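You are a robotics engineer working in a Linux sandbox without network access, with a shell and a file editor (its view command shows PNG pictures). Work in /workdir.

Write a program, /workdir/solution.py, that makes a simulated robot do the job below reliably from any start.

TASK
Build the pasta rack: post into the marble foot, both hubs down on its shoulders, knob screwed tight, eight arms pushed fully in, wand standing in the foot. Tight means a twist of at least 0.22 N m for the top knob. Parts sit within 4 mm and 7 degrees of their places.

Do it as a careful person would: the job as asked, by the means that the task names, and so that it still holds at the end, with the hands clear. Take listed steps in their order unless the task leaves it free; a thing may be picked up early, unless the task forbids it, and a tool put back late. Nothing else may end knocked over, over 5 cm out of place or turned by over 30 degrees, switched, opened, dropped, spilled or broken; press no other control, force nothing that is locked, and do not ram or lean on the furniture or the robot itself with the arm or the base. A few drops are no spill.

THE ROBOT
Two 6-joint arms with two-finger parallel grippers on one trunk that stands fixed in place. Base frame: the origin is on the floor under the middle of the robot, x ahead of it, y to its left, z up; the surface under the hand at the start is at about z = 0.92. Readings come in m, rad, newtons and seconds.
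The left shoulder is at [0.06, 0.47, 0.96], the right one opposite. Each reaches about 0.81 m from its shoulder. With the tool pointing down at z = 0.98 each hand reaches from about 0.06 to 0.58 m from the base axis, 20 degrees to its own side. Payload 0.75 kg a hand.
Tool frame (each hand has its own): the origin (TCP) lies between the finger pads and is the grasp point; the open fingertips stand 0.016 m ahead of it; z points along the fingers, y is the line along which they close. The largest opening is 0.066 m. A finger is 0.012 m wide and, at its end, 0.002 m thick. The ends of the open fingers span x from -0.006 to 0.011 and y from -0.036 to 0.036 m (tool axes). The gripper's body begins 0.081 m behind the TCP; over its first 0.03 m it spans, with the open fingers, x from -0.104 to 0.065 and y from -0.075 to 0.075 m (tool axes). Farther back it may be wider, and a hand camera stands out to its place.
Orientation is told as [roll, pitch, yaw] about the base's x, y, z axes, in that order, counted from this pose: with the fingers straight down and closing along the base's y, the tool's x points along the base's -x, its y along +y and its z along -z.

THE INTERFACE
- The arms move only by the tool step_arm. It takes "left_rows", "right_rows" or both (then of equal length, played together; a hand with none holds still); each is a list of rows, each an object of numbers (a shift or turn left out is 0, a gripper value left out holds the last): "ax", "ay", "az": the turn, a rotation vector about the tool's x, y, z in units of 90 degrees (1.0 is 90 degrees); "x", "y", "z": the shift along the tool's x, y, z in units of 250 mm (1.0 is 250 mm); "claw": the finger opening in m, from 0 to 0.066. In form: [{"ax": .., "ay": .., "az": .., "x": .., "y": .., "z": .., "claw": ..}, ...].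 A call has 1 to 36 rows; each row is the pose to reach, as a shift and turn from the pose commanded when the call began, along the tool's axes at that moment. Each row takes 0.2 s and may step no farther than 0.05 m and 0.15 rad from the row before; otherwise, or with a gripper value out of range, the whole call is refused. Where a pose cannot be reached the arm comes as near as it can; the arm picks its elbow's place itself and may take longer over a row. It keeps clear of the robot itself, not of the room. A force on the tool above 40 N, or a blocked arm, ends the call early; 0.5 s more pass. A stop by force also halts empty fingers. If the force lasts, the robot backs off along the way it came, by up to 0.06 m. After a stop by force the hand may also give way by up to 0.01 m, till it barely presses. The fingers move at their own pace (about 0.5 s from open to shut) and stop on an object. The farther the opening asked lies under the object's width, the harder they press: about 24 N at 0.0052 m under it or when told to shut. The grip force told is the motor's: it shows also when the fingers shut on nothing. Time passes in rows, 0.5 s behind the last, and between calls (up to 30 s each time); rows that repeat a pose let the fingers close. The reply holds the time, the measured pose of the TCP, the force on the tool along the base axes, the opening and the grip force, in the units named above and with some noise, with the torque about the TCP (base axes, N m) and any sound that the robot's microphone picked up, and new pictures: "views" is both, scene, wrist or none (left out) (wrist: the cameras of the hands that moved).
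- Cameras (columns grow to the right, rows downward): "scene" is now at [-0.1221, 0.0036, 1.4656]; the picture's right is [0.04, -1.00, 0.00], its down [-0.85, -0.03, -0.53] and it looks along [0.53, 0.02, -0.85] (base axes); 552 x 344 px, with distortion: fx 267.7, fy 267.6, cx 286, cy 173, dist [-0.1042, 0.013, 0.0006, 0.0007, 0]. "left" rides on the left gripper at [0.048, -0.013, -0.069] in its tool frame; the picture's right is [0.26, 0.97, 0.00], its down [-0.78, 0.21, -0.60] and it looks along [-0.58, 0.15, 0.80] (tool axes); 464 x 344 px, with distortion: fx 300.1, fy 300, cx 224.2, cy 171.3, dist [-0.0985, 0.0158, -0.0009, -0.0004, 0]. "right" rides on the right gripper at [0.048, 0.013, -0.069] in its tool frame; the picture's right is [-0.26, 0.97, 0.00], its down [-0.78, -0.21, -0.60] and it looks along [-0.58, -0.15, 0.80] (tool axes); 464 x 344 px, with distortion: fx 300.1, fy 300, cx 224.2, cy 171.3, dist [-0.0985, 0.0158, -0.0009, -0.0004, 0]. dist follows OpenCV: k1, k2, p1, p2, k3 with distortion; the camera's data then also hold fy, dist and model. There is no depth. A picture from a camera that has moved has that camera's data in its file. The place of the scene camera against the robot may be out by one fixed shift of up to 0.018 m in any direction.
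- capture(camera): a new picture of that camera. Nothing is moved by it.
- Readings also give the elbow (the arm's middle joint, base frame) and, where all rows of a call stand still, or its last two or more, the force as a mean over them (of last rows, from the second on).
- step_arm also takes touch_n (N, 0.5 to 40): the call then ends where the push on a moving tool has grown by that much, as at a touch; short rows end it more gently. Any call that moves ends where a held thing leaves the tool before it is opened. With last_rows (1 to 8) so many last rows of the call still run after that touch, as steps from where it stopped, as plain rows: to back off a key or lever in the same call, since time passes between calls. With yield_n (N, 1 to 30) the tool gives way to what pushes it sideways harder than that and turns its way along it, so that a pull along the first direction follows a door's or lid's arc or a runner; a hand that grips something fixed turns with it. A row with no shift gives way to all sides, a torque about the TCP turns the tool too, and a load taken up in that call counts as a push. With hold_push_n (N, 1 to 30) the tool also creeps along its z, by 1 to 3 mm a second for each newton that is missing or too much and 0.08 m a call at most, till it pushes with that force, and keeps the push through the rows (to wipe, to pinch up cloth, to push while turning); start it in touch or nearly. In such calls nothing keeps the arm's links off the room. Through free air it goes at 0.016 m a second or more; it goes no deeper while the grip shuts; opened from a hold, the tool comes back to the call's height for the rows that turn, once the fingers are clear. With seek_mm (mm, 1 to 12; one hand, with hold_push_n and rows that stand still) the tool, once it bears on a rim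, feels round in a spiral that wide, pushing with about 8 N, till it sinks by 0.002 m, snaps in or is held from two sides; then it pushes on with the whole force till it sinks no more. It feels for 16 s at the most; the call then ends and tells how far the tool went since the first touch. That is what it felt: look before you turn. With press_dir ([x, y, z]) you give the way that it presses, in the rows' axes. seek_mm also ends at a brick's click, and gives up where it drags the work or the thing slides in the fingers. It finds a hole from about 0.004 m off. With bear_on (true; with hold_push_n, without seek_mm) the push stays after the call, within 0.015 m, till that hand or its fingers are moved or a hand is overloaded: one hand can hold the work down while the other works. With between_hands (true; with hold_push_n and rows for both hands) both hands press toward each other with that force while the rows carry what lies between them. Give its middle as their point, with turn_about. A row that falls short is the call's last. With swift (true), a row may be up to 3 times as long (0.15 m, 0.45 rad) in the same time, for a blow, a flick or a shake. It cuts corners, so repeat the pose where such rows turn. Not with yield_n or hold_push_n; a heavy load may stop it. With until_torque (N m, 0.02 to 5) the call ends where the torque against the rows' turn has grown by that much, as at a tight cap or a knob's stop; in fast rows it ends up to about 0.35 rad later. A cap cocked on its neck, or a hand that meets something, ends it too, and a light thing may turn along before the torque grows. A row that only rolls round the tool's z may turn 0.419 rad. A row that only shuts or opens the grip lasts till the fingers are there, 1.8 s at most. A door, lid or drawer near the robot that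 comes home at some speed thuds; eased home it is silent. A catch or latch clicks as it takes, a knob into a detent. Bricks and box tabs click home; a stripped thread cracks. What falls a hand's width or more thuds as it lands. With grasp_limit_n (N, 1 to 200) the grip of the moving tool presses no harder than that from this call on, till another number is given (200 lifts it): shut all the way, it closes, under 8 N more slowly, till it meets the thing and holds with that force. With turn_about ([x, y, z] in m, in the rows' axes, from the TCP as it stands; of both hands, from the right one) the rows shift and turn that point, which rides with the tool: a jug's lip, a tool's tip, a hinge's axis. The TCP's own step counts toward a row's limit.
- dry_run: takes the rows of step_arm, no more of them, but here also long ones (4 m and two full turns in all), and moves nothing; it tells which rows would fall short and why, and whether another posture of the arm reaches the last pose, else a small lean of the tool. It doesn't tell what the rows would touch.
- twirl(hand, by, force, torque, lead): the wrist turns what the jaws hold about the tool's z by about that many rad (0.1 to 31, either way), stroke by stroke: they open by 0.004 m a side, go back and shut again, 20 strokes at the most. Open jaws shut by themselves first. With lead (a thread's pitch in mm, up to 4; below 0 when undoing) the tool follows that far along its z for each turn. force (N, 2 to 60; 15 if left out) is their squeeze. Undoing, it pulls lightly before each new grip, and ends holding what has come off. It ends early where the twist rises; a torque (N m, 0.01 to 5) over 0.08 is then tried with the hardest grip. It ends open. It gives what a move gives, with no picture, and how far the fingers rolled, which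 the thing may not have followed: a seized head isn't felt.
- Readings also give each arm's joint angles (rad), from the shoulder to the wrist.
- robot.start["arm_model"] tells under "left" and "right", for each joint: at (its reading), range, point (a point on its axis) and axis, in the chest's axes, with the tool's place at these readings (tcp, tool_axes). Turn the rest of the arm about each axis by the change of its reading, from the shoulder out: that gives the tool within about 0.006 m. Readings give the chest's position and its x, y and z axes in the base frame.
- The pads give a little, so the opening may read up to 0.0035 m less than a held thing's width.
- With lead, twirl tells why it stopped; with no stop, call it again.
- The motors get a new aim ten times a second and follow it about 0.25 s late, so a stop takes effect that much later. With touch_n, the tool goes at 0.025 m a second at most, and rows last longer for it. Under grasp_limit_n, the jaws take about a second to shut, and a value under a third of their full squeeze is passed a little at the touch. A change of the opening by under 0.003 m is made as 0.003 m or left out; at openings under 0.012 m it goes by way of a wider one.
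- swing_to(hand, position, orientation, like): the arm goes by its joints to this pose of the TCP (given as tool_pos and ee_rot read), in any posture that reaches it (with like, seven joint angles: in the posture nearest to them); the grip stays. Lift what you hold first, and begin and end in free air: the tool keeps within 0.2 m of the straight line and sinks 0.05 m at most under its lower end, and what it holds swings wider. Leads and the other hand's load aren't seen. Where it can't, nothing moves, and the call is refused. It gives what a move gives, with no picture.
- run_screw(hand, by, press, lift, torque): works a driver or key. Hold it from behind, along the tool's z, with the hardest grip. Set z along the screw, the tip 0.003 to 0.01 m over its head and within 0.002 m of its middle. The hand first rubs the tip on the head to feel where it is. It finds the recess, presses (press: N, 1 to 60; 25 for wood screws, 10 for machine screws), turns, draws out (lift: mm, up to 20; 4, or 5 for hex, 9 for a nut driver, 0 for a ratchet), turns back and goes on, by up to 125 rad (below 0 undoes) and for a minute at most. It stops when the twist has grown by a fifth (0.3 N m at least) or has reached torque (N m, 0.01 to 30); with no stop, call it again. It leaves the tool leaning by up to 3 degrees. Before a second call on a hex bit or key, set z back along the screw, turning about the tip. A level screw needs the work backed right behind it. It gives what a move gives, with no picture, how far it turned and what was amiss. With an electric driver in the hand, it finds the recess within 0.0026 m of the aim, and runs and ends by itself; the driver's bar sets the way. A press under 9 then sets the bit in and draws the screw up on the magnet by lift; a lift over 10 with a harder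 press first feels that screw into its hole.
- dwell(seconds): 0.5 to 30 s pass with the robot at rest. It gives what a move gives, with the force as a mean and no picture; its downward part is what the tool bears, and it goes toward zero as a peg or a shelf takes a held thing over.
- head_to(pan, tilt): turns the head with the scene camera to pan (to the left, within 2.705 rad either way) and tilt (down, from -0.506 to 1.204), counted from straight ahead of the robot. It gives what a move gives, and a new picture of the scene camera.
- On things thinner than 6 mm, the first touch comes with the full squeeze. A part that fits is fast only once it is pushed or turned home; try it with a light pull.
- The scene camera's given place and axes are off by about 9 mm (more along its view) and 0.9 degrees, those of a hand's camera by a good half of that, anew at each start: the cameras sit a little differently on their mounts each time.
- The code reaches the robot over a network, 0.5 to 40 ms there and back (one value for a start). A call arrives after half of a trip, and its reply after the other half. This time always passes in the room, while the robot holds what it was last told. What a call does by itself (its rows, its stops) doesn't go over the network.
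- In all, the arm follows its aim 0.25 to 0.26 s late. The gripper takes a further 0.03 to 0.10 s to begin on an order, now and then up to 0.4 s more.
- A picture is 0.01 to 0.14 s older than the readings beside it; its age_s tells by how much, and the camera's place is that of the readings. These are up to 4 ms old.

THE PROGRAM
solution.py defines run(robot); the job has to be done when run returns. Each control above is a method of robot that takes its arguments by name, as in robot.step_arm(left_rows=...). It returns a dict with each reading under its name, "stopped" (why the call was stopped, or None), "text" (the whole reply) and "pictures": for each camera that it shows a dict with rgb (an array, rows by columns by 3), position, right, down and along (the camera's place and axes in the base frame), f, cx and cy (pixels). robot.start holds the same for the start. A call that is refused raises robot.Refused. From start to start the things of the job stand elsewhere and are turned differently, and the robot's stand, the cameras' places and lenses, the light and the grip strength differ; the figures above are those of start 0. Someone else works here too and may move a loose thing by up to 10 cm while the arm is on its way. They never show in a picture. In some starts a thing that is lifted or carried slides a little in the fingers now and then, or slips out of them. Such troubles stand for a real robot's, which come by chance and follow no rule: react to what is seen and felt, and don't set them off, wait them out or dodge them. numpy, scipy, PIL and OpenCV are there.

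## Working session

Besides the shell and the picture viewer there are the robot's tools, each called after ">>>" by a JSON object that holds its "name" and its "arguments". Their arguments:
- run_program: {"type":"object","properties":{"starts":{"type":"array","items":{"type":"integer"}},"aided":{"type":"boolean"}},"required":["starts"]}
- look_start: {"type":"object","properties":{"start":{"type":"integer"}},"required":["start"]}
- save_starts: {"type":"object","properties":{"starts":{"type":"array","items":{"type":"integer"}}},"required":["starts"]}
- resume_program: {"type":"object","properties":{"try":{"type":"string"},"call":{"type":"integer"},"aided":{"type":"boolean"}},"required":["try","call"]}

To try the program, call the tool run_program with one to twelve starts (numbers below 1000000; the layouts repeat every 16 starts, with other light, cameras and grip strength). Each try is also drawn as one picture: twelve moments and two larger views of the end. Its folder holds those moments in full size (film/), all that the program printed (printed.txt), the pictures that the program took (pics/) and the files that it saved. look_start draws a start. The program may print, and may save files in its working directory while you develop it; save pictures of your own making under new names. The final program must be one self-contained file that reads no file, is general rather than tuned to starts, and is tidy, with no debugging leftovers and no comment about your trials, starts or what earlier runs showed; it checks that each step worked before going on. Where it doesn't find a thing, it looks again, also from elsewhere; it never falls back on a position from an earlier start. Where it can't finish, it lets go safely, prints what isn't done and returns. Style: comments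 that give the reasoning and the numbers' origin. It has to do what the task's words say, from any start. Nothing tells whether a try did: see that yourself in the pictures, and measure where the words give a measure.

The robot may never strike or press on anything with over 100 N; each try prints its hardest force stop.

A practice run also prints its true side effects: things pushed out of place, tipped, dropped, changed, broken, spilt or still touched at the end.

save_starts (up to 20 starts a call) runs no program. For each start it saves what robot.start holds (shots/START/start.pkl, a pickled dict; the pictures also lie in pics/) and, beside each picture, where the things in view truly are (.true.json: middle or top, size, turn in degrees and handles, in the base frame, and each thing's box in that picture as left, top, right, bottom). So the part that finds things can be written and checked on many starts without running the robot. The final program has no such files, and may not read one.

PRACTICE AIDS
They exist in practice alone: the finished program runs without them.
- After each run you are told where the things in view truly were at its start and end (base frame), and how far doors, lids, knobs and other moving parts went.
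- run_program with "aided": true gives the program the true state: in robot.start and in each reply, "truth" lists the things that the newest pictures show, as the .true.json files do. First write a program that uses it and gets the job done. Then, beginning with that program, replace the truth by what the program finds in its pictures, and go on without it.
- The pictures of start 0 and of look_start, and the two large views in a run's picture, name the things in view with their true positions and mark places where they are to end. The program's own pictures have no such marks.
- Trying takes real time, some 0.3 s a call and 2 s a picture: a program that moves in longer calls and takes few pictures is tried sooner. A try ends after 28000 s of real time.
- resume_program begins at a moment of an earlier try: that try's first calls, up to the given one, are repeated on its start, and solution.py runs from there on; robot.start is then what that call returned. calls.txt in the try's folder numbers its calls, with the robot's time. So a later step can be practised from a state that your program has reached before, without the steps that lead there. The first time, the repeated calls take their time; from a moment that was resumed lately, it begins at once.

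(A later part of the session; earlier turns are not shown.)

View /workdir/tmp/a.png

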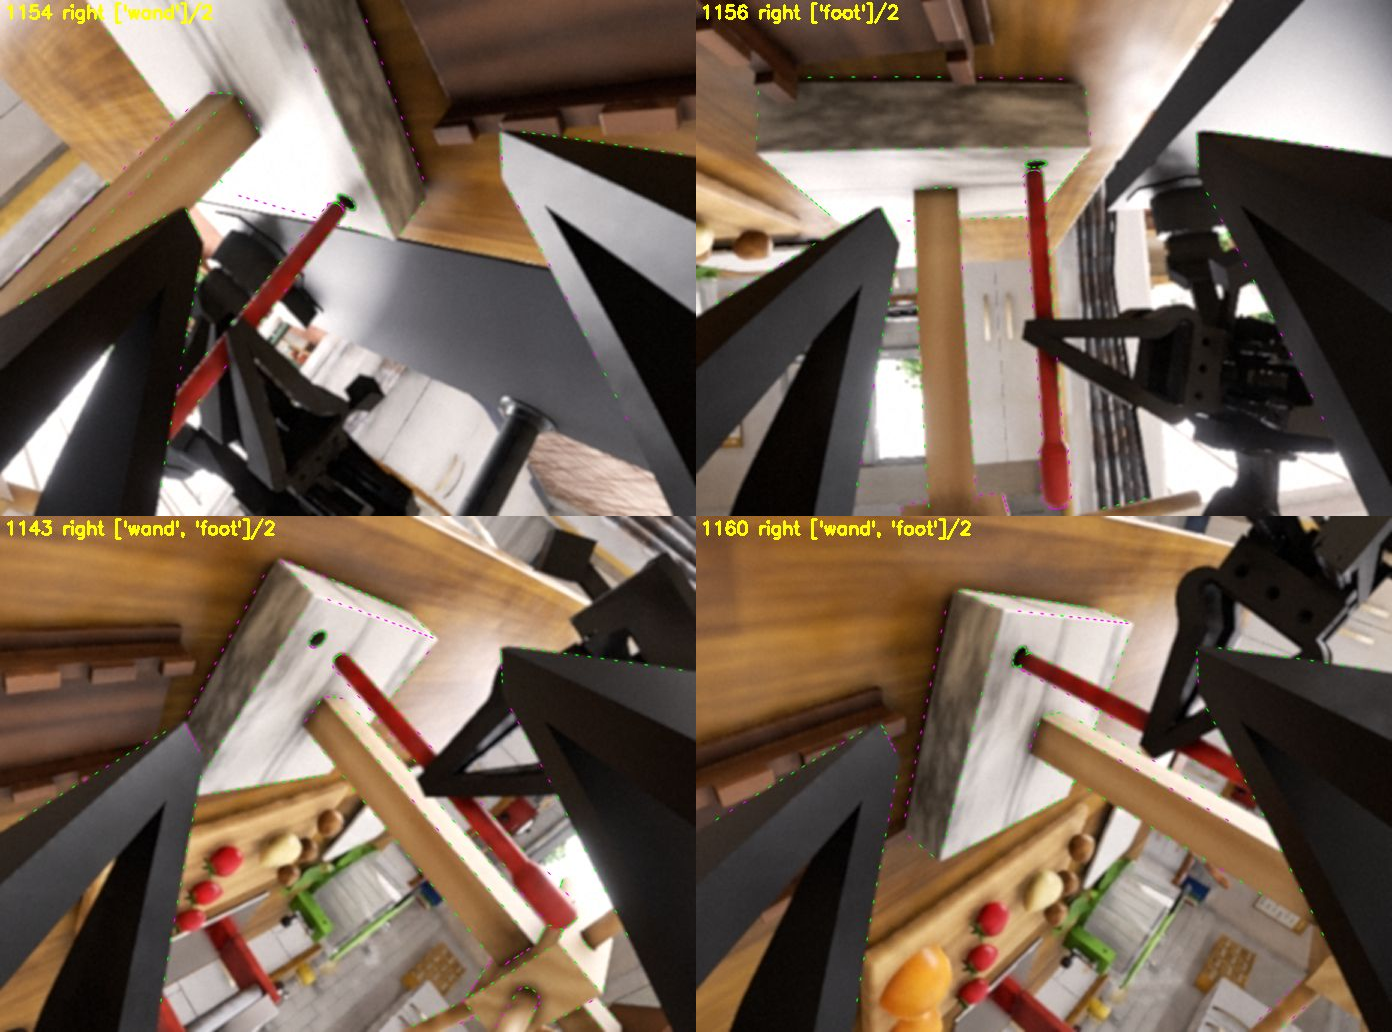

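```bash
cd /workdir && grep -n -A7 -B4 'REPLY' runs/022_start10/trace.txt | cut -c1-200 | head -50; grep -A30 'shut to 66' runs/022_start10/trace.txt | head -8 | cut -c1-160; grep -B12 -m1 'shut to 66' runs/022_start10/trace.txt | cut -c1-160
```

```text
30-  35   110s   16c     take post <left w26 g20 s2.3>
31-  39   116s   17c       look left [post] [0 3 9] -> [post] 
32-  39   116s   17c            fingers:0.87/62/1 post:0.89/65/4 | post off [1 2 0]
33-  46   125s   17c       grasp left post <left w26 g20 s2.3> -> None w25.3 f33
34:  47   127s   17c     REPLY clock: 126.7 | left_tool_pos: [0.3139, 0.2742, 0.985] | left_ee_rot: [0.005, -0.014, 1.717] | left_wrist_force: [-1.5, 1.0, -1.2] | left_moment: [-0.06, -0.18, -0.03] | 
35-  47   127s   17c   fetch !! the left arm was stopped: stopped in row 5 (left hand): the held thing left the tool; the commanded pose is now the measured one
36-  47   127s   17c fit !! the left arm was stopped: stopped in row 5 (left hand): the held thing left the tool; the commanded pose is now the measured one
37-  56   146s   19c find view:left post 0 -> False 
38-  56   146s   21c find view:left post 12 -> False 
39-  59   160s   24c find view:right post 0 -> False 
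40-  59   160s   26c find view:right post 12 -> False 
41-  62   177s   28c find view:left post 0 -> False 
--
174- 263   497s   59c       look left [dark hub] [0 3 9] -> [dark hub] 
175- 263   497s   59c            fingers:0.98/62/0 dark hub:0.71/71/2 | dark hub off [2 1 0]
176- 274   509s   59c       grasp left dark hub <left w64 g0 s2.8> -> None w63.4 f33
177- 275   511s   60c     hand_over dark hub [ 1.11  0.28  1.35  0.42  0.6  -1.05] <right w30 g7 s2.5>
178: 276   512s   60c       REPLY clock: 512.3 | left_tool_pos: [0.409, 0.1671, 1.0103] | left_ee_rot: [0.014, -0.009, 0.527] | left_wrist_force: [3.3, -3.1, 2.4] | left_moment: [0.13, 0.12, 0.03] | l
179- 276   512s   60c     hand_over !! the left arm was stopped: stopped in row 1 (left hand): the held thing left the tool; the commanded pose is now the measured one
180- 276   512s   60c   fetch !! the left arm was stopped: stopped in row 1 (left hand): the held thing left the tool; the commanded pose is now the measured one
181- 276   512s   60c fit !! the left arm was stopped: stopped in row 1 (left hand): the held thing left the tool; the commanded pose is now the measured one
182- 285   536s   61c find view:left dark hub 0 -> False 
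183- 285   536s   65c find view:left dark hub 12 -> True [0.45 0.16 0.95]
184- 285   536s   65c fit dark hub @post:51
185- 285   536s   65c     take dark hub <left w64 g15 s3.7>
 301   562s   65c       grasp !! the fingers shut to 66 mm, not on the dark hub
 301   562s   65c     take !! the fingers shut to 66 mm, not on the dark hub
 301   562s   65c   fetch !! the fingers shut to 66 mm, not on the dark hub
 301   562s   65c fit !! the fingers shut to 66 mm, not on the dark hub
 301   562s   65c fit dark hub @post:51
 301   562s   65c     take dark hub <left w30 g6 s3.4>
 304   572s   71c     take !! no free way for the left arm
 304   572s   71c   fetch !! no free way for the left arm
 276   512s   60c       REPLY clock: 512.3 | left_tool_pos: [0.409, 0.1671, 1.0103] | left_ee_rot: [0.014, -0.009, 0.527] | left_wrist_force: [3.3, -3.1, 2.4] |
 276   512s   60c     hand_over !! the left arm was stopped: stopped in row 1 (left hand): the held thing left the tool; the commanded pose is now the measured 
 276   512s   60c   fetch !! the left arm was stopped: stopped in row 1 (left hand): the held thing left the tool; the commanded pose is now the measured one
 276   512s   60c fit !! the left arm was stopped: stopped in row 1 (left hand): the held thing left the tool; the commanded pose is now the measured one
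 285   536s   61c find view:left dark hub 0 -> False 
 285   536s   65c find view:left dark hub 12 -> True [0.45 0.16 0.95]
 285   536s   65c fit dark hub @post:51
 285   536s   65c     take dark hub <left w64 g15 s3.7>
 289   549s   65c       look left [dark hub] [0 3 9] -> [dark hub] 
 289   549s   65c            fingers:0.93/62/0 dark hub:0.77/62/6 | dark hub off [3 1 0]
 291   550s   65c       look left [dark hub] [0 3 9] -> [dark hub] 
 291   550s   65c            fingers:0.95/62/0 dark hub:0.76/58/4 | dark hub off [2 1 0]
 301   562s   65c       grasp !! the fingers shut to 66 mm, not on the dark hub
```

View /workdir/runs/022_start10/film.png

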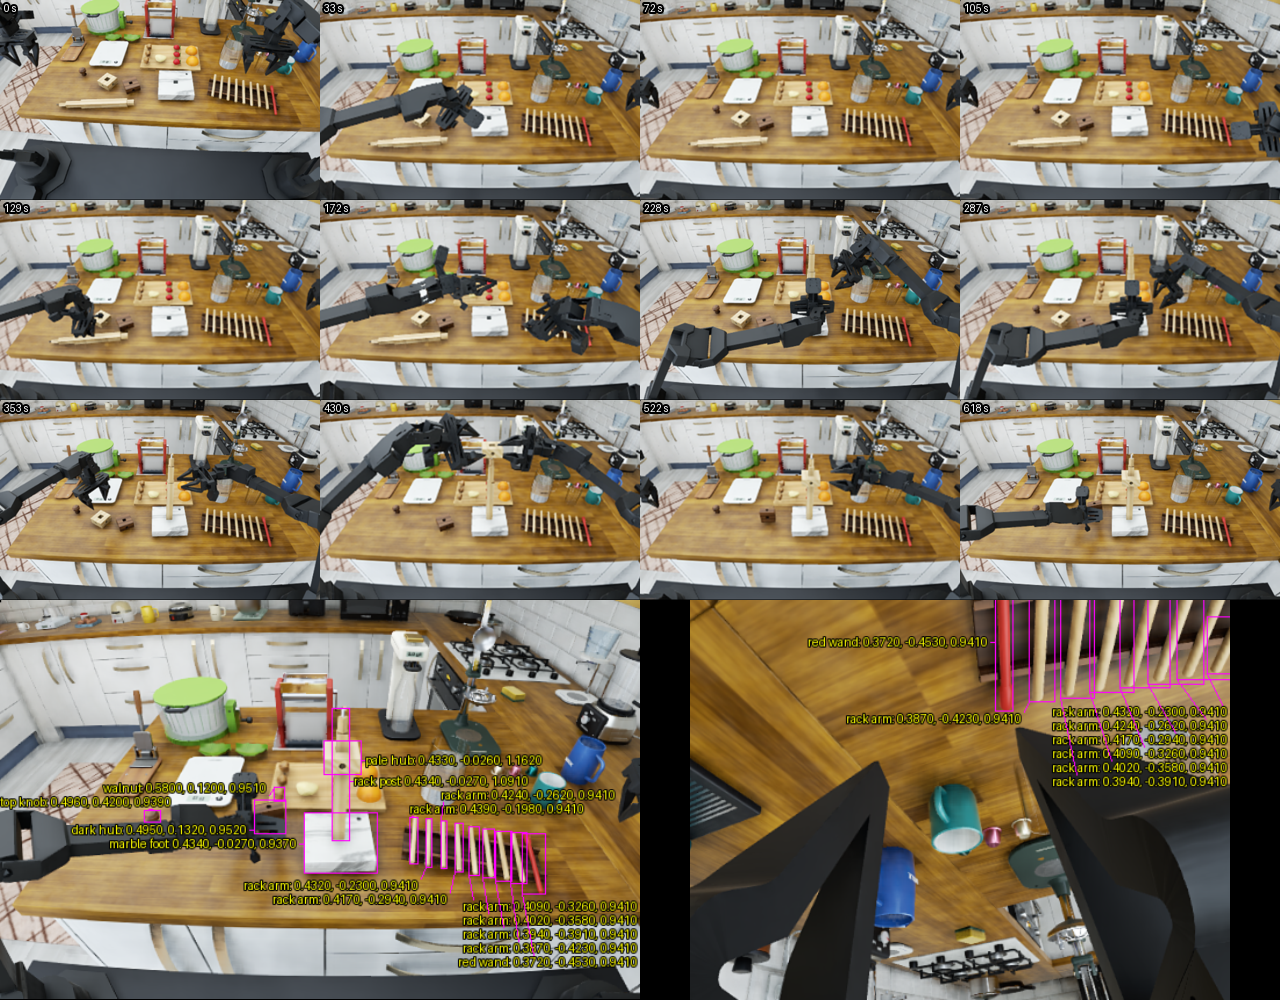

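```bash
cd /workdir && show(){ echo "=== $1 $2"; grep -B$3 -A$4 -m1 -- "$2" runs/022_start$1/trace.txt | grep -v "fit !!\|fetch !!" | cut -c1-175; }; show 1 'stops 4 mm' 12 3; show 2 'stands 5 mm' 14 16; show 2 'stands 3 mm' 12 12
```

```text
=== 1 stops 4 mm
1110  1796s  111c   enter -> None err [ 0.3 -0.1 11.8 -0.2 -0.1 -0.1] F[-2. -9.  1.]
1110  1796s  111c   push_home 
1116  1803s  111c     creep 0 5.0m -> True err [-0.3  0.  -0.3 -0.   0.2  0.1] F[ -4. -11.  -1.]
1118  1804s  111c       look left [pale hub rod 8] -> [pale hub rod 8] 
1118  1804s  111c            fingers:0.90/63/0 pale hub:0.77/44/6 rod 8:0.81/15/1 | pale hub off [ 4 -1  0] | rod 8 off [ 1 -6  0]
1118  1804s  111c     height_in_picture  -> 5.1m err [-1.1  1.2 -2.7  0.1  0.2 -0. ] F[ -6. -13.  -1.]
1120  1805s  111c       look left [pale hub rod 8] -> [pale hub rod 8] 
1120  1805s  111c            fingers:0.90/63/0 pale hub:0.72/48/11 rod 8:0.72/14/1 | pale hub off [ 3 -1 -1] | rod 8 off [ 1 -5  0]
1120  1805s  111c     height_in_picture  -> 4.6m err [-2.1  2.4 -6.   0.6  0.1 -0.1] F[ -7. -16.   0.]
1122  1807s  111c       look left [pale hub rod 8] -> [pale hub rod 8] 
1122  1807s  111c            fingers:0.93/63/0 pale hub:0.65/46/23 rod 8:0.75/16/2 | pale hub off [ 4 -1 -1] | rod 8 off [ 1 -5  1]
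1122  1807s  111c     height_in_picture  -> 4.4m err [ -3.5   2.9 -10.2   0.7   0.4  -0. ] F[ -6. -15.  -1.]
1122  1807s  111c   push_home !! the rod 8 stops 4 mm short
1122  1807s  111c   withdraw 
1123  1810s  111c   withdraw -> None err [-0.4  1.4 38.6  0.3 -0.   0. ] F[ 4. 10. -1.]
=== 2 stands 5 mm
 517   917s   53c     stroke [..] -> [90.0m None] [0.   0.07 0.05 0.05 0.09 0.04 0.05] n25 right
 526   935s   53c     stroke [..] -> [60.0m None] [0.   0.06 0.02 0.04 0.04 0.04 0.04] n25 right
 537   954s   53c     stroke [..] -> [70.0m None] [0.   0.07 0.   0.03 0.05 0.02 0.04] n25 right
 546   972s   53c     stroke [..] -> [70.0m None] [0.   0.07 0.   0.07 0.05 0.03 0.07] n25 right
 555   990s   53c     stroke [..] -> [80.0m None] [0.   0.06 0.02 0.04 0.04 0.01 0.08] n25 right
 564  1008s   53c     stroke [..] -> [0.38 1.68] [0.   0.02 0.01 0.03 0.03 0.03 0.38] n25 right
 568  1014s   53c     stroke [..] -> [0.44 0.28] [0.   0.44] n25 right
 573  1022s   54c         look right [knob post] [0 3] -> [knob] 
 573  1022s   54c              fingers:0.72/65/2 knob:0.65/42/10 | knob off [-5  2  7] | post off [-6  0  1]
 575  1024s   55c         look right [knob post] [0 3] -> [post] 
 575  1024s   55c              fingers:0.88/65/1 knob:0.35/47/1 knob*3:0.48/45/4 post:0.71/12/1 post*3:0.75/12/0 | knob off [-4  1  7] | post off [-5  1  1]
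 577  1029s   56c         look right [knob post] [0 3] -> [] 
 577  1029s   56c              fingers:0.82/65/0 knob:0.35/44/7 knob*3:0.59/44/33 | knob off [-4  1  7] | post off [-5  1  1]
 577  1029s   56c       watch right knob post [ 0.42 -0.03  1.26] 0.7m -> [knob post] 1.38
 577  1029s   56c     check !! the knob stands 5 mm proud
 577  1029s   56c   tighten !! the knob stands 5 mm proud
 577  1029s   56c fit knob @post:-21
 577  1029s   56c   tighten 
 579  1033s   56c     look right [knob] [0 3 9] -> [] 
 579  1033s   56c          fingers:0.79/66/1 knob:0.23/44/1 knob*3:0.26/43/4 knob*9:0.69/45/26 | knob off [-4  1  7]
 579  1033s   56c   tighten !! the knob is not where it was
 579  1033s   56c fit knob @post:-21
 579  1033s   56c   tighten 
 582  1042s   56c     look right [knob] [0 3 9] -> [knob] 
 582  1042s   56c          fingers:0.88/66/2 knob:0.70/55/35 knob*3:0.71/55/32 knob*9:0.73/56/20 | knob off [-7 -3  2]
 605  1068s   57c     stroke [..] -> [0.19 0.28] [0.   0.19] n13 right
 613  1079s   57c     stroke [..] -> [0.50 0.56] [0.   0.13 0.5 ] n13 right
 618  1085s   58c         look right [knob post] [0 3] -> [knob post] 
 618  1085s   58c              fingers:0.87/65/1 knob:0.83/60/0 post:0.86/15/0 | knob off [-7 -2  1] | post off [-7 -1  1]
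=== 2 stands 3 mm
 968  1694s  103c     creep 0 5.0m -> True err [-0.3 -0.1  0.4 -0.  -0.1  0.1] F[-6. -6. -1.]
 970  1695s  103c       look left [pale hub rod 6] -> [pale hub rod 6] 
 970  1695s  103c            fingers:0.94/66/0 pale hub:0.89/53/5 rod 6:0.88/26/1 | pale hub off [-8  0  0] | rod 6 off [-8  0  0]
 970  1695s  103c     height_in_picture  -> 0.1m err [-0.5  0.  -3.5 -0.1  0.2  0.2] F[-7. -7.  1.]
 971  1696s  103c   push_home -> None err [ 0.5 -0.8 -2.1 -0.1  0.   0.1] F[ 1. -0.  4.]
 975  1701s  104c       look left [rod 6 pale hub] [0 3] -> [rod 6 pale hub] 
 975  1701s  104c            fingers:0.96/66/0 rod 6:0.86/33/11 pale hub:0.85/36/6 | rod 6 off [-12  -1   1] | pale hub off [-8 -1  1]
 977  1706s  105c       look left [rod 6 pale hub] [0 3] -> [rod 6 pale hub] 
 977  1706s  105c            fingers:0.93/66/0 rod 6:0.79/35/22 pale hub:0.78/51/5 | rod 6 off [-12   1   0] | pale hub off [-8 -1  1]
 979  1708s  105c       look left [rod 6 pale hub] [0 3] -> [rod 6 pale hub] 
 979  1708s  105c            fingers:0.94/66/0 rod 6:0.90/35/6 pale hub:0.83/74/1 | rod 6 off [-11   1   1] | pale hub off [-8 -1  1]
 979  1708s  105c     watch left rod 6 pale hub [ 0.34 -0.02  1.16] 0.7m -> [rod 6 pale hub] 1.16
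 979  1708s  105c   check !! the rod 6 stands 3 mm proud
 979  1708s  105c fit rod 6 @pale hub:172
 979  1708s  105c   push_again rod 6
 979  1708s  106c     take rod 6 <right w10 g39 s3.4>
 983  1712s  106c       look right [rod 6] [0 3 9] -> [rod 6] 
 983  1712s  106c            fingers:0.88/65/1 rod 6:0.70/23/5 | rod 6 off [-11   1   1]
 986  1716s  106c       grasp right rod 6 <right w10 g39 s3.4> -> None w7.6 f33
 988  1720s  106c       look left [rod 6 pale hub] [0 3] -> [rod 6 pale hub] 
 988  1720s  106c            fingers:0.88/66/1 rod 6:0.67/27/2 pale hub:0.76/58/10 | rod 6 off [-12   0   1] | pale hub off [-8 -1  1]
 990  1726s  107c       look left [rod 6 pale hub] [0 3] -> [rod 6 pale hub] 
 990  1726s  107c            fingers:0.95/66/0 rod 6:0.66/29/2 pale hub:0.56/46/5 pale hub*3:0.77/48/12 | rod 6 off [-13   0   1] | pale hub off [-8 -1  1]
 992  1731s  108c       look left [rod 6 pale hub] [0 3] -> [rod 6 pale hub] 
```

```bash
cd /workdir && show(){ echo "=== $1 $2"; grep -B$3 -A$4 -m1 -- "$2" runs/022_start$1/trace.txt | grep -v "fit !!\|fetch !!" | cut -c1-175; }; show 4 'not where' 3 7; show 7 'not where' 6 4; show 8 'out of reach' 4 6;  show 9 'not where' 8 1; show 12 'not where' 4 5; show 3 'REPLY' 3 12
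```

```text
=== 4 not where
  78   179s   22c            fingers:0.93/65/0 pale hub:0.78/68/16 | pale hub off [ 4 -3  0]
  80   181s   23c       look left [pale hub] [0 3 9] -> [] 
  80   181s   23c            fingers:0.95/65/0 pale hub:0.17/68/1 pale hub*3:0.27/65/8 pale hub*9:0.36/64/2 | pale hub off [ 46 -25   0]
  80   181s   23c     take !! the pale hub is not where it was
  83   192s   24c find view:scene pale hub 0 -> True [0.44 0.33 0.94]
  83   192s   24c fit pale hub @post:82
  83   192s   24c     take pale hub <left w64 g9 s2.9>
  87   200s   25c       look left [pale hub] [0 3 9] -> [pale hub] 
  87   200s   25c            fingers:0.97/65/0 pale hub:0.87/51/2 | pale hub off [0 0 0]
=== 7 not where
   8    10s   11c find view:scene knob 0 -> True [0.51 0.33 0.94]
   8    10s   11c calibrate left
  10    24s   12c   look left [foot] [0] -> [foot] 
  10    24s   12c        fingers:0.98/66/5 foot:0.78/77/5 | foot off [11 16  0]
  12    30s   12c   look left [foot] [0] -> [] 
  12    30s   12c        fingers:0.93/66/0 foot:0.85/112/46 | foot off [11 16  0]
  12    30s   12c calibrate !! the foot is not where it was
  15    37s   14c find view:scene foot 0 -> True [0.38 0.01 0.92]
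  15    37s   14c calibrate left
  17    43s   15c   look left [foot] [0] -> [foot] 
  17    43s   15c        fingers:0.96/66/5 foot:0.87/82/4 | foot off [11 13  1]
=== 8 out of reach
 862  1460s   72c     watch left rod 3 pale hub [0.37 0.09 1.16] 0.7m -> [rod 3 pale hub] 1.18
 862  1460s   72c   check rod 3 left -> None [ 2.   0.7  0.2 -0.6  2.2  0. ]
 862  1460s   72c fit rod 4 @dark hub:-25
 862  1460s   73c     take rod 4 <right w10 g28 s2.3>
 863  1466s   73c     take !! the right arm was stopped: out of reach
 865  1468s   73c fit rod 4 @dark hub:-25
 865  1468s   73c     take rod 4 <right w10 g19 s2.6>
 869  1478s   74c       look right [rod 4] [0 3 9] -> [rod 4] 
 869  1478s   74c            fingers:0.86/64/1 rod 4:0.94/25/15 | rod 4 off [-2  1  0]
=== 9 not where
 258   452s   41c fit knob @post:-166
 258   452s   42c     take knob <left w32 g6 s2.9>
 262   461s   43c       look left [knob] [0 3 9] -> [knob] 
 262   461s   43c            fingers:0.89/66/1 knob:0.77/60/2 | knob off [11  1  0]
 267   468s   43c       grasp left knob <left w32 g6 s2.9> -> None w30.4 f33
 274   491s   47c     take knob <left w32 g14 s2.7>
 278   495s   48c       look left [knob] [0 3 9] -> [] 
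 278   495s   48c            fingers:0.94/66/0 knob:0.39/38/4 knob*3:0.38/37/4 knob*9:0.38/38/1 | knob off [10 -9  2]
 278   495s   48c     take !! the knob is not where it was
=== 12 not where
 187   340s   31c fit dark hub @post:-1
 187   340s   31c     take dark hub <left w64 g3 s2.7>
 191   346s   32c       look left [dark hub] [0 3 9] -> [] 
 191   346s   32c            fingers:0.98/64/0 dark hub:0.21/37/0 dark hub*3:0.28/37/1 dark hub*9:0.33/30/2 | dark hub off [-23  51   0]
 191   346s   32c     take !! the dark hub is not where it was
 194   356s   34c find view:scene dark hub 0 -> True [0.49 0.21 0.94]
 194   356s   34c fit dark hub @post:-2
 194   356s   34c     take dark hub <left w64 g9 s2.9>
=== 3 REPLY
 199   332s   32c       look left [dark hub] [0 3 9] -> [dark hub] 
 199   332s   32c            fingers:0.92/66/0 dark hub:0.62/42/3 | dark hub off [0 4 0]
 210   345s   32c       grasp left dark hub <left w64 g5 s2.5> -> None w63.4 f33
 211   347s   32c     REPLY clock: 347.0 | left_tool_pos: [0.4694, 0.1414, 1.0035] | left_ee_rot: [-0.011, 0.515, -3.107] | left_wrist_force: [0.5, -0.7, 0.1] | left_moment: [
 219   371s   34c find view:left dark hub 0 -> False 
 219   371s   37c find view:left dark hub 12 -> False 
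 222   384s   38c find view:right dark hub 0 -> False 
 222   384s   41c find view:right dark hub 12 -> False 
 224   391s   43c find view:left dark hub 0 -> True [0.49 0.15 0.94]
 224   391s   43c fit dark hub @post:-101
 224   391s   43c     take dark hub <left w64 g1 s3.1>
 229   405s   43c       look left [dark hub] [0 3 9] -> [dark hub] 
 229   405s   43c            fingers:0.93/66/0 dark hub:0.63/47/1 | dark hub off [1 3 0]
 231   406s   44c       look left [dark hub] [0 3 9] -> [dark hub] 
```

```bash
cd /workdir; ls; wc -l src/*; ls runs | tail -30
```

```text
build.py
pics
runs
shots
solution.py
src
start0
tmp
   108 src/a_math.py
   175 src/b_shapes.py
   179 src/c_belief.py
   132 src/d_space.py
   125 src/e_motion.py
   328 src/f_vision.py
   122 src/g_finding.py
   131 src/h_parts.py
   374 src/i_hands.py
   131 src/j_fitting.py
   100 src/k_screwing.py
   214 src/l_job.py
  2119 total
019_start20
019_start21
019_start22
019_start23
019_start24
020_start0
021_start1
021_start10
021_start11
021_start12
021_start2
021_start3
021_start4
021_start5
021_start6
021_start7
021_start8
021_start9
022_start1
022_start10
022_start11
022_start12
022_start2
022_start3
022_start4
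022_start5
022_start6
022_start7
022_start8
022_start9
```

```bash
cd /workdir; cat src/l_job.py
```

```text
# ---------------------------------------------------------------------------------------------
# The job. What is to do next is read off the parts' state, so a setback only undoes its own step.
# ---------------------------------------------------------------------------------------------

class Job:
    TRIES = 8       # for each step

    def __init__(self, robot):
        self.hands = Hands(robot)
        self.kit, self.eyes, self.motion, self.arms = self.hands.kit, self.hands.eyes, self.hands.motion, self.hands.arms
        self.calibrated = set()

    def todo(self):
        """The parts that aren't home yet, each with its seat, in the task's order."""
        kit = self.kit
        # The rods lie on the right, and a hand has to get at them from above: so the ones nearest
        # to the rack are taken first, and the holes on that side are filled last.
        holes = [hole for hole in kit.holes if not any(rod.seat is hole for rod in kit.rods)]
        if kit.pale.known and kit.dark.known and kit.dark.home:
            holes.sort(key=lambda hole: -(hole.parent.pose() @ hole.local)[:3, 2] @ (0.7, 0.7, 0))
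        rods = sorted((rod for rod in kit.rods if not rod.home), key=lambda rod: (not rod.seat, rod.parent not in self.arms))
        pairs = [(part, kit.seats[part]) for part in (kit.post, kit.pale, kit.dark, kit.knob)]
        pairs += [(rod, rod.seat or holes.pop(0)) for rod in rods] + [(kit.wand, kit.seats[kit.wand])]
        return [(part, seat) for part, seat in pairs if not part.home]

    def build(self):
        setbacks = Counter()
        while self.todo():
            left = len(self.todo())
            self.hands.whim = min(0.15 * setbacks[left], 0.5)
            try:
                self.get_ready(use_head=setbacks[left] % 3 < 2)
                self.fit(*self.todo()[0])
                if not self.todo():
                    self.inspect()
            except Stuck as trouble:
                print(f'Setback: {trouble}.')
                setbacks[left] += 1
                if isinstance(trouble, Lost):
                    self.doubt(trouble.thing)
                if setbacks[left] >= self.TRIES:
                    return

    # ----- getting ready -----

    def get_ready(self, use_head):
        """From any state that a setback may have left, to one in which all is known and free."""
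        hands = self.hands
        self.loosen_up()
        if not self.eyes.head.known:
            # Pan 0 and tilt 0.72 show all of the table that the arms reach.
            self.motion.take(hands.robot.head_to(pan=0.0, tilt=0.72))
            self.eyes.place_head(self.motion.reply['pictures']['scene'])
        for arm in self.arms:
            if arm not in self.calibrated:
                self.search([self.kit.foot], use_head)
                self.calibrate(arm)
        hands.headroom = 0.042      # the loose parts are up to 38 mm high
        self.search(self.kit.parts, use_head)

    def loosen_up(self):
        """Notice what has slipped out, and take the fingers off what they aren't to hold."""
        hands = self.hands
        hands.kept_free = []
        for arm in self.arms:
            if arm.aim is None:
                self.motion.fingers(arm, arm.claw)
            for part in hands.held(arm):
                hands.check_held(arm, part)
            if arm.claw == 0 and not hands.held(arm):
                hands.let_go(arm)

    def doubt(self, thing):
        """A part wasn't seen. One that is held or seated has only shifted; another is searched for."""
        if thing.seat or thing.parent in self.arms:
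            thing.loosen(3)
            self.kit.foot.loosen(2)
        else:
            thing.lose()

    def search(self, needed, use_head):
        if all(part.known for part in needed):
            return
        for view in self.views(use_head):
            for askew in (0, 12):
                for part in self.kit.parts:
                    if part.anchor is None and find(self.eyes, view, part, askew) and part is self.kit.rest:
                        for rod in self.kit.rods[::-1]:
                            if rod.parent is part:
                                self.eyes.measure(view, rod)
                if all(part.known for part in needed):
                    return
        raise Stuck('not found: ' + ', '.join(part.name for part in needed if not part.known))

    def views(self, use_head):
        """The head's view with the arms out of it, then the hands' from all over the table."""
        hands = self.hands
        for arm in self.arms:
            hands.go(arm, HOME, shoo=False)
        if use_head:
            yield self.eyes.capture(self.eyes.head)
        for x, y in ((0.35, 0.1), (0.5, 0.1), (0.35, 0.35), (0.52, 0.35), (0.35, 0.55)):
            for arm in self.arms:
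                postures = self.high_viewpoints(arm, np.array([x, -y * arm.side, TABLE]))
                if len(postures) and not hands.held(arm):
                    steepness = -(arm.pose(postures) @ arm.lens())[:, 2, 2]
                    hands.go(arm, postures[(steepness + 0.1 * hands.random.normal(size=len(postures))).argmax()], WIDE_OPEN)
                    yield self.eyes.capture(arm)

    def high_viewpoints(self, arm, point):
        """An arm that isn't calibrated yet may be 30 mm off, so these keep well clear."""
        postures = self.hands.viewpoints(arm, point, (0.26, 0.32), 200)
        return postures[self.hands.space(arm, WIDE_OPEN).gaps(postures) > 0.035] if len(postures) else postures

    def calibrate(self, arm):
        """Learn an arm's errors by looking at the foot, and at parts on its own side, in five
        unlike postures. If the foot isn't met, a wrong fit has come before: all is taken back."""
        hands, foot = self.hands, self.kit.foot
        near = sorted((part for part in self.kit.parts if part.known and part.stuff),
                      key=lambda part: norm(part.centre() - arm.shoulder[:3, 3]))
        take_back, past = self.eyes.remember(), [arm.q]
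        for target in (foot, foot, near[min(2, len(near) - 1)], foot, near[0]):
            postures = self.high_viewpoints(arm, target.centre())
            if not len(postures):
                continue
            unlike = np.argsort(np.min([abs(postures - q) @ SWEEP for q in past], 0))
            hands.go(arm, postures[unlike[int(0.7 * len(unlike)) * (len(past) > 1)]], WIDE_OPEN)
            past.append(arm.q)
            if not self.eyes.look(arm, [target], (0,)) and target is foot:
                take_back()
                raise Lost(foot)
        hands.go(arm, HOME, shoo=False)
        self.calibrated.add(arm)

    # ----- the steps -----

    def fit(self, part, seat):
        if part.seat is None:
            fitting = Fitting(self.hands, part, seat, self.hands.fetch(part, seat))
            fitting.insert()
            fitting.release()
            self.check(part, fitting.eye)
        elif part is not self.kit.knob:
            self.push_again(part)
        if part is self.kit.knob:
            self.tighten()
        part.home = True

    def tighten(self):
        kit, screwing = self.kit, Screwing(self.hands)
        twist = screwing.tighten()
        # The twist turns post and hubs as far as their square holes let them, and maybe the foot.
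        for turned in (kit.foot, kit.post, kit.pale, kit.dark):
            turned.loosen(3)
        self.check(kit.knob, screwing.arm, -THREAD * MM)
        print(f'The knob held against {twist:.2f} N m.')

    def push_again(self, part):
        """Grip a part that stands proud of its seat, and push it on."""
        hands, seat = self.hands, part.seat
        choices = [c for arm in self.arms for g in part.grips for c in hands.pick_choices(arm, part, g, level=False).values()]
        if not choices:
            raise Stuck(f'neither hand can get at the {part.name}')
        choice = max(choices, key=lambda c: c.score)
        hands.take(part, choice)
        fitting = Fitting(hands, part, seat, choice._replace(tool=choice.arm.pose()))
        try:
            fitting.watch(0.5 * MM)
            fitting.push_home()
        except Stuck:
            fitting.withdraw()
            raise
        fitting.release()
        self.check(part, fitting.eye)

    def check(self, part, eye, height=0.0):
        """Look whether a part sits at this height in its seat, well within the task's 4 mm and 7 degrees."""
        seat = part.seat
        for where, doubt in ((height, 2 * MM), (seat.gates[0] / 2, seat.gates[0] / 2)):
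            part.lodge(seat, where, doubt)
            if part in self.hands.watch(eye, part, seat.parent, part.centre(), 0.7 * MM):
                off = twist_between(seat.local, part.local())
                if off[2] > height + 2.5 * MM or norm(off[3:5]) > 5 * DEG:
                    raise Stuck(f'the {part.name} stands {(off[2] - height) / MM:.0f} mm proud')
                return
            eye = self.hands.other(eye)
        part.lose()
        raise Stuck(f'the {part.name} is not in its seat')

    def inspect(self):
        """With the hands clear, see that all is still in place; look closely at what seems not to be."""
        self.go_home()
        view = self.eyes.capture(self.eyes.head)
        for part in [part for part in self.kit.parts if part.seat]:
            fit = self.eyes.match(view, part, 2)[0]
            if fit and fit.quality < self.eyes.GOOD:
                self.check(part, self.arms[int(part.centre()[1] < 0)], -THREAD * MM * (part is self.kit.knob))
                part.home = True

    def go_home(self):
        for arm in self.arms:
            self.hands.go(arm, HOME, None if self.hands.held(arm) else WIDE_OPEN)

    def finish(self):
        self.loosen_up()
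        self.go_home()
        for part, _ in self.todo():
            print(f'Not done: the {part.name}.')


def run(robot):
    job = Job(robot)
    job.build()
    job.finish()
```

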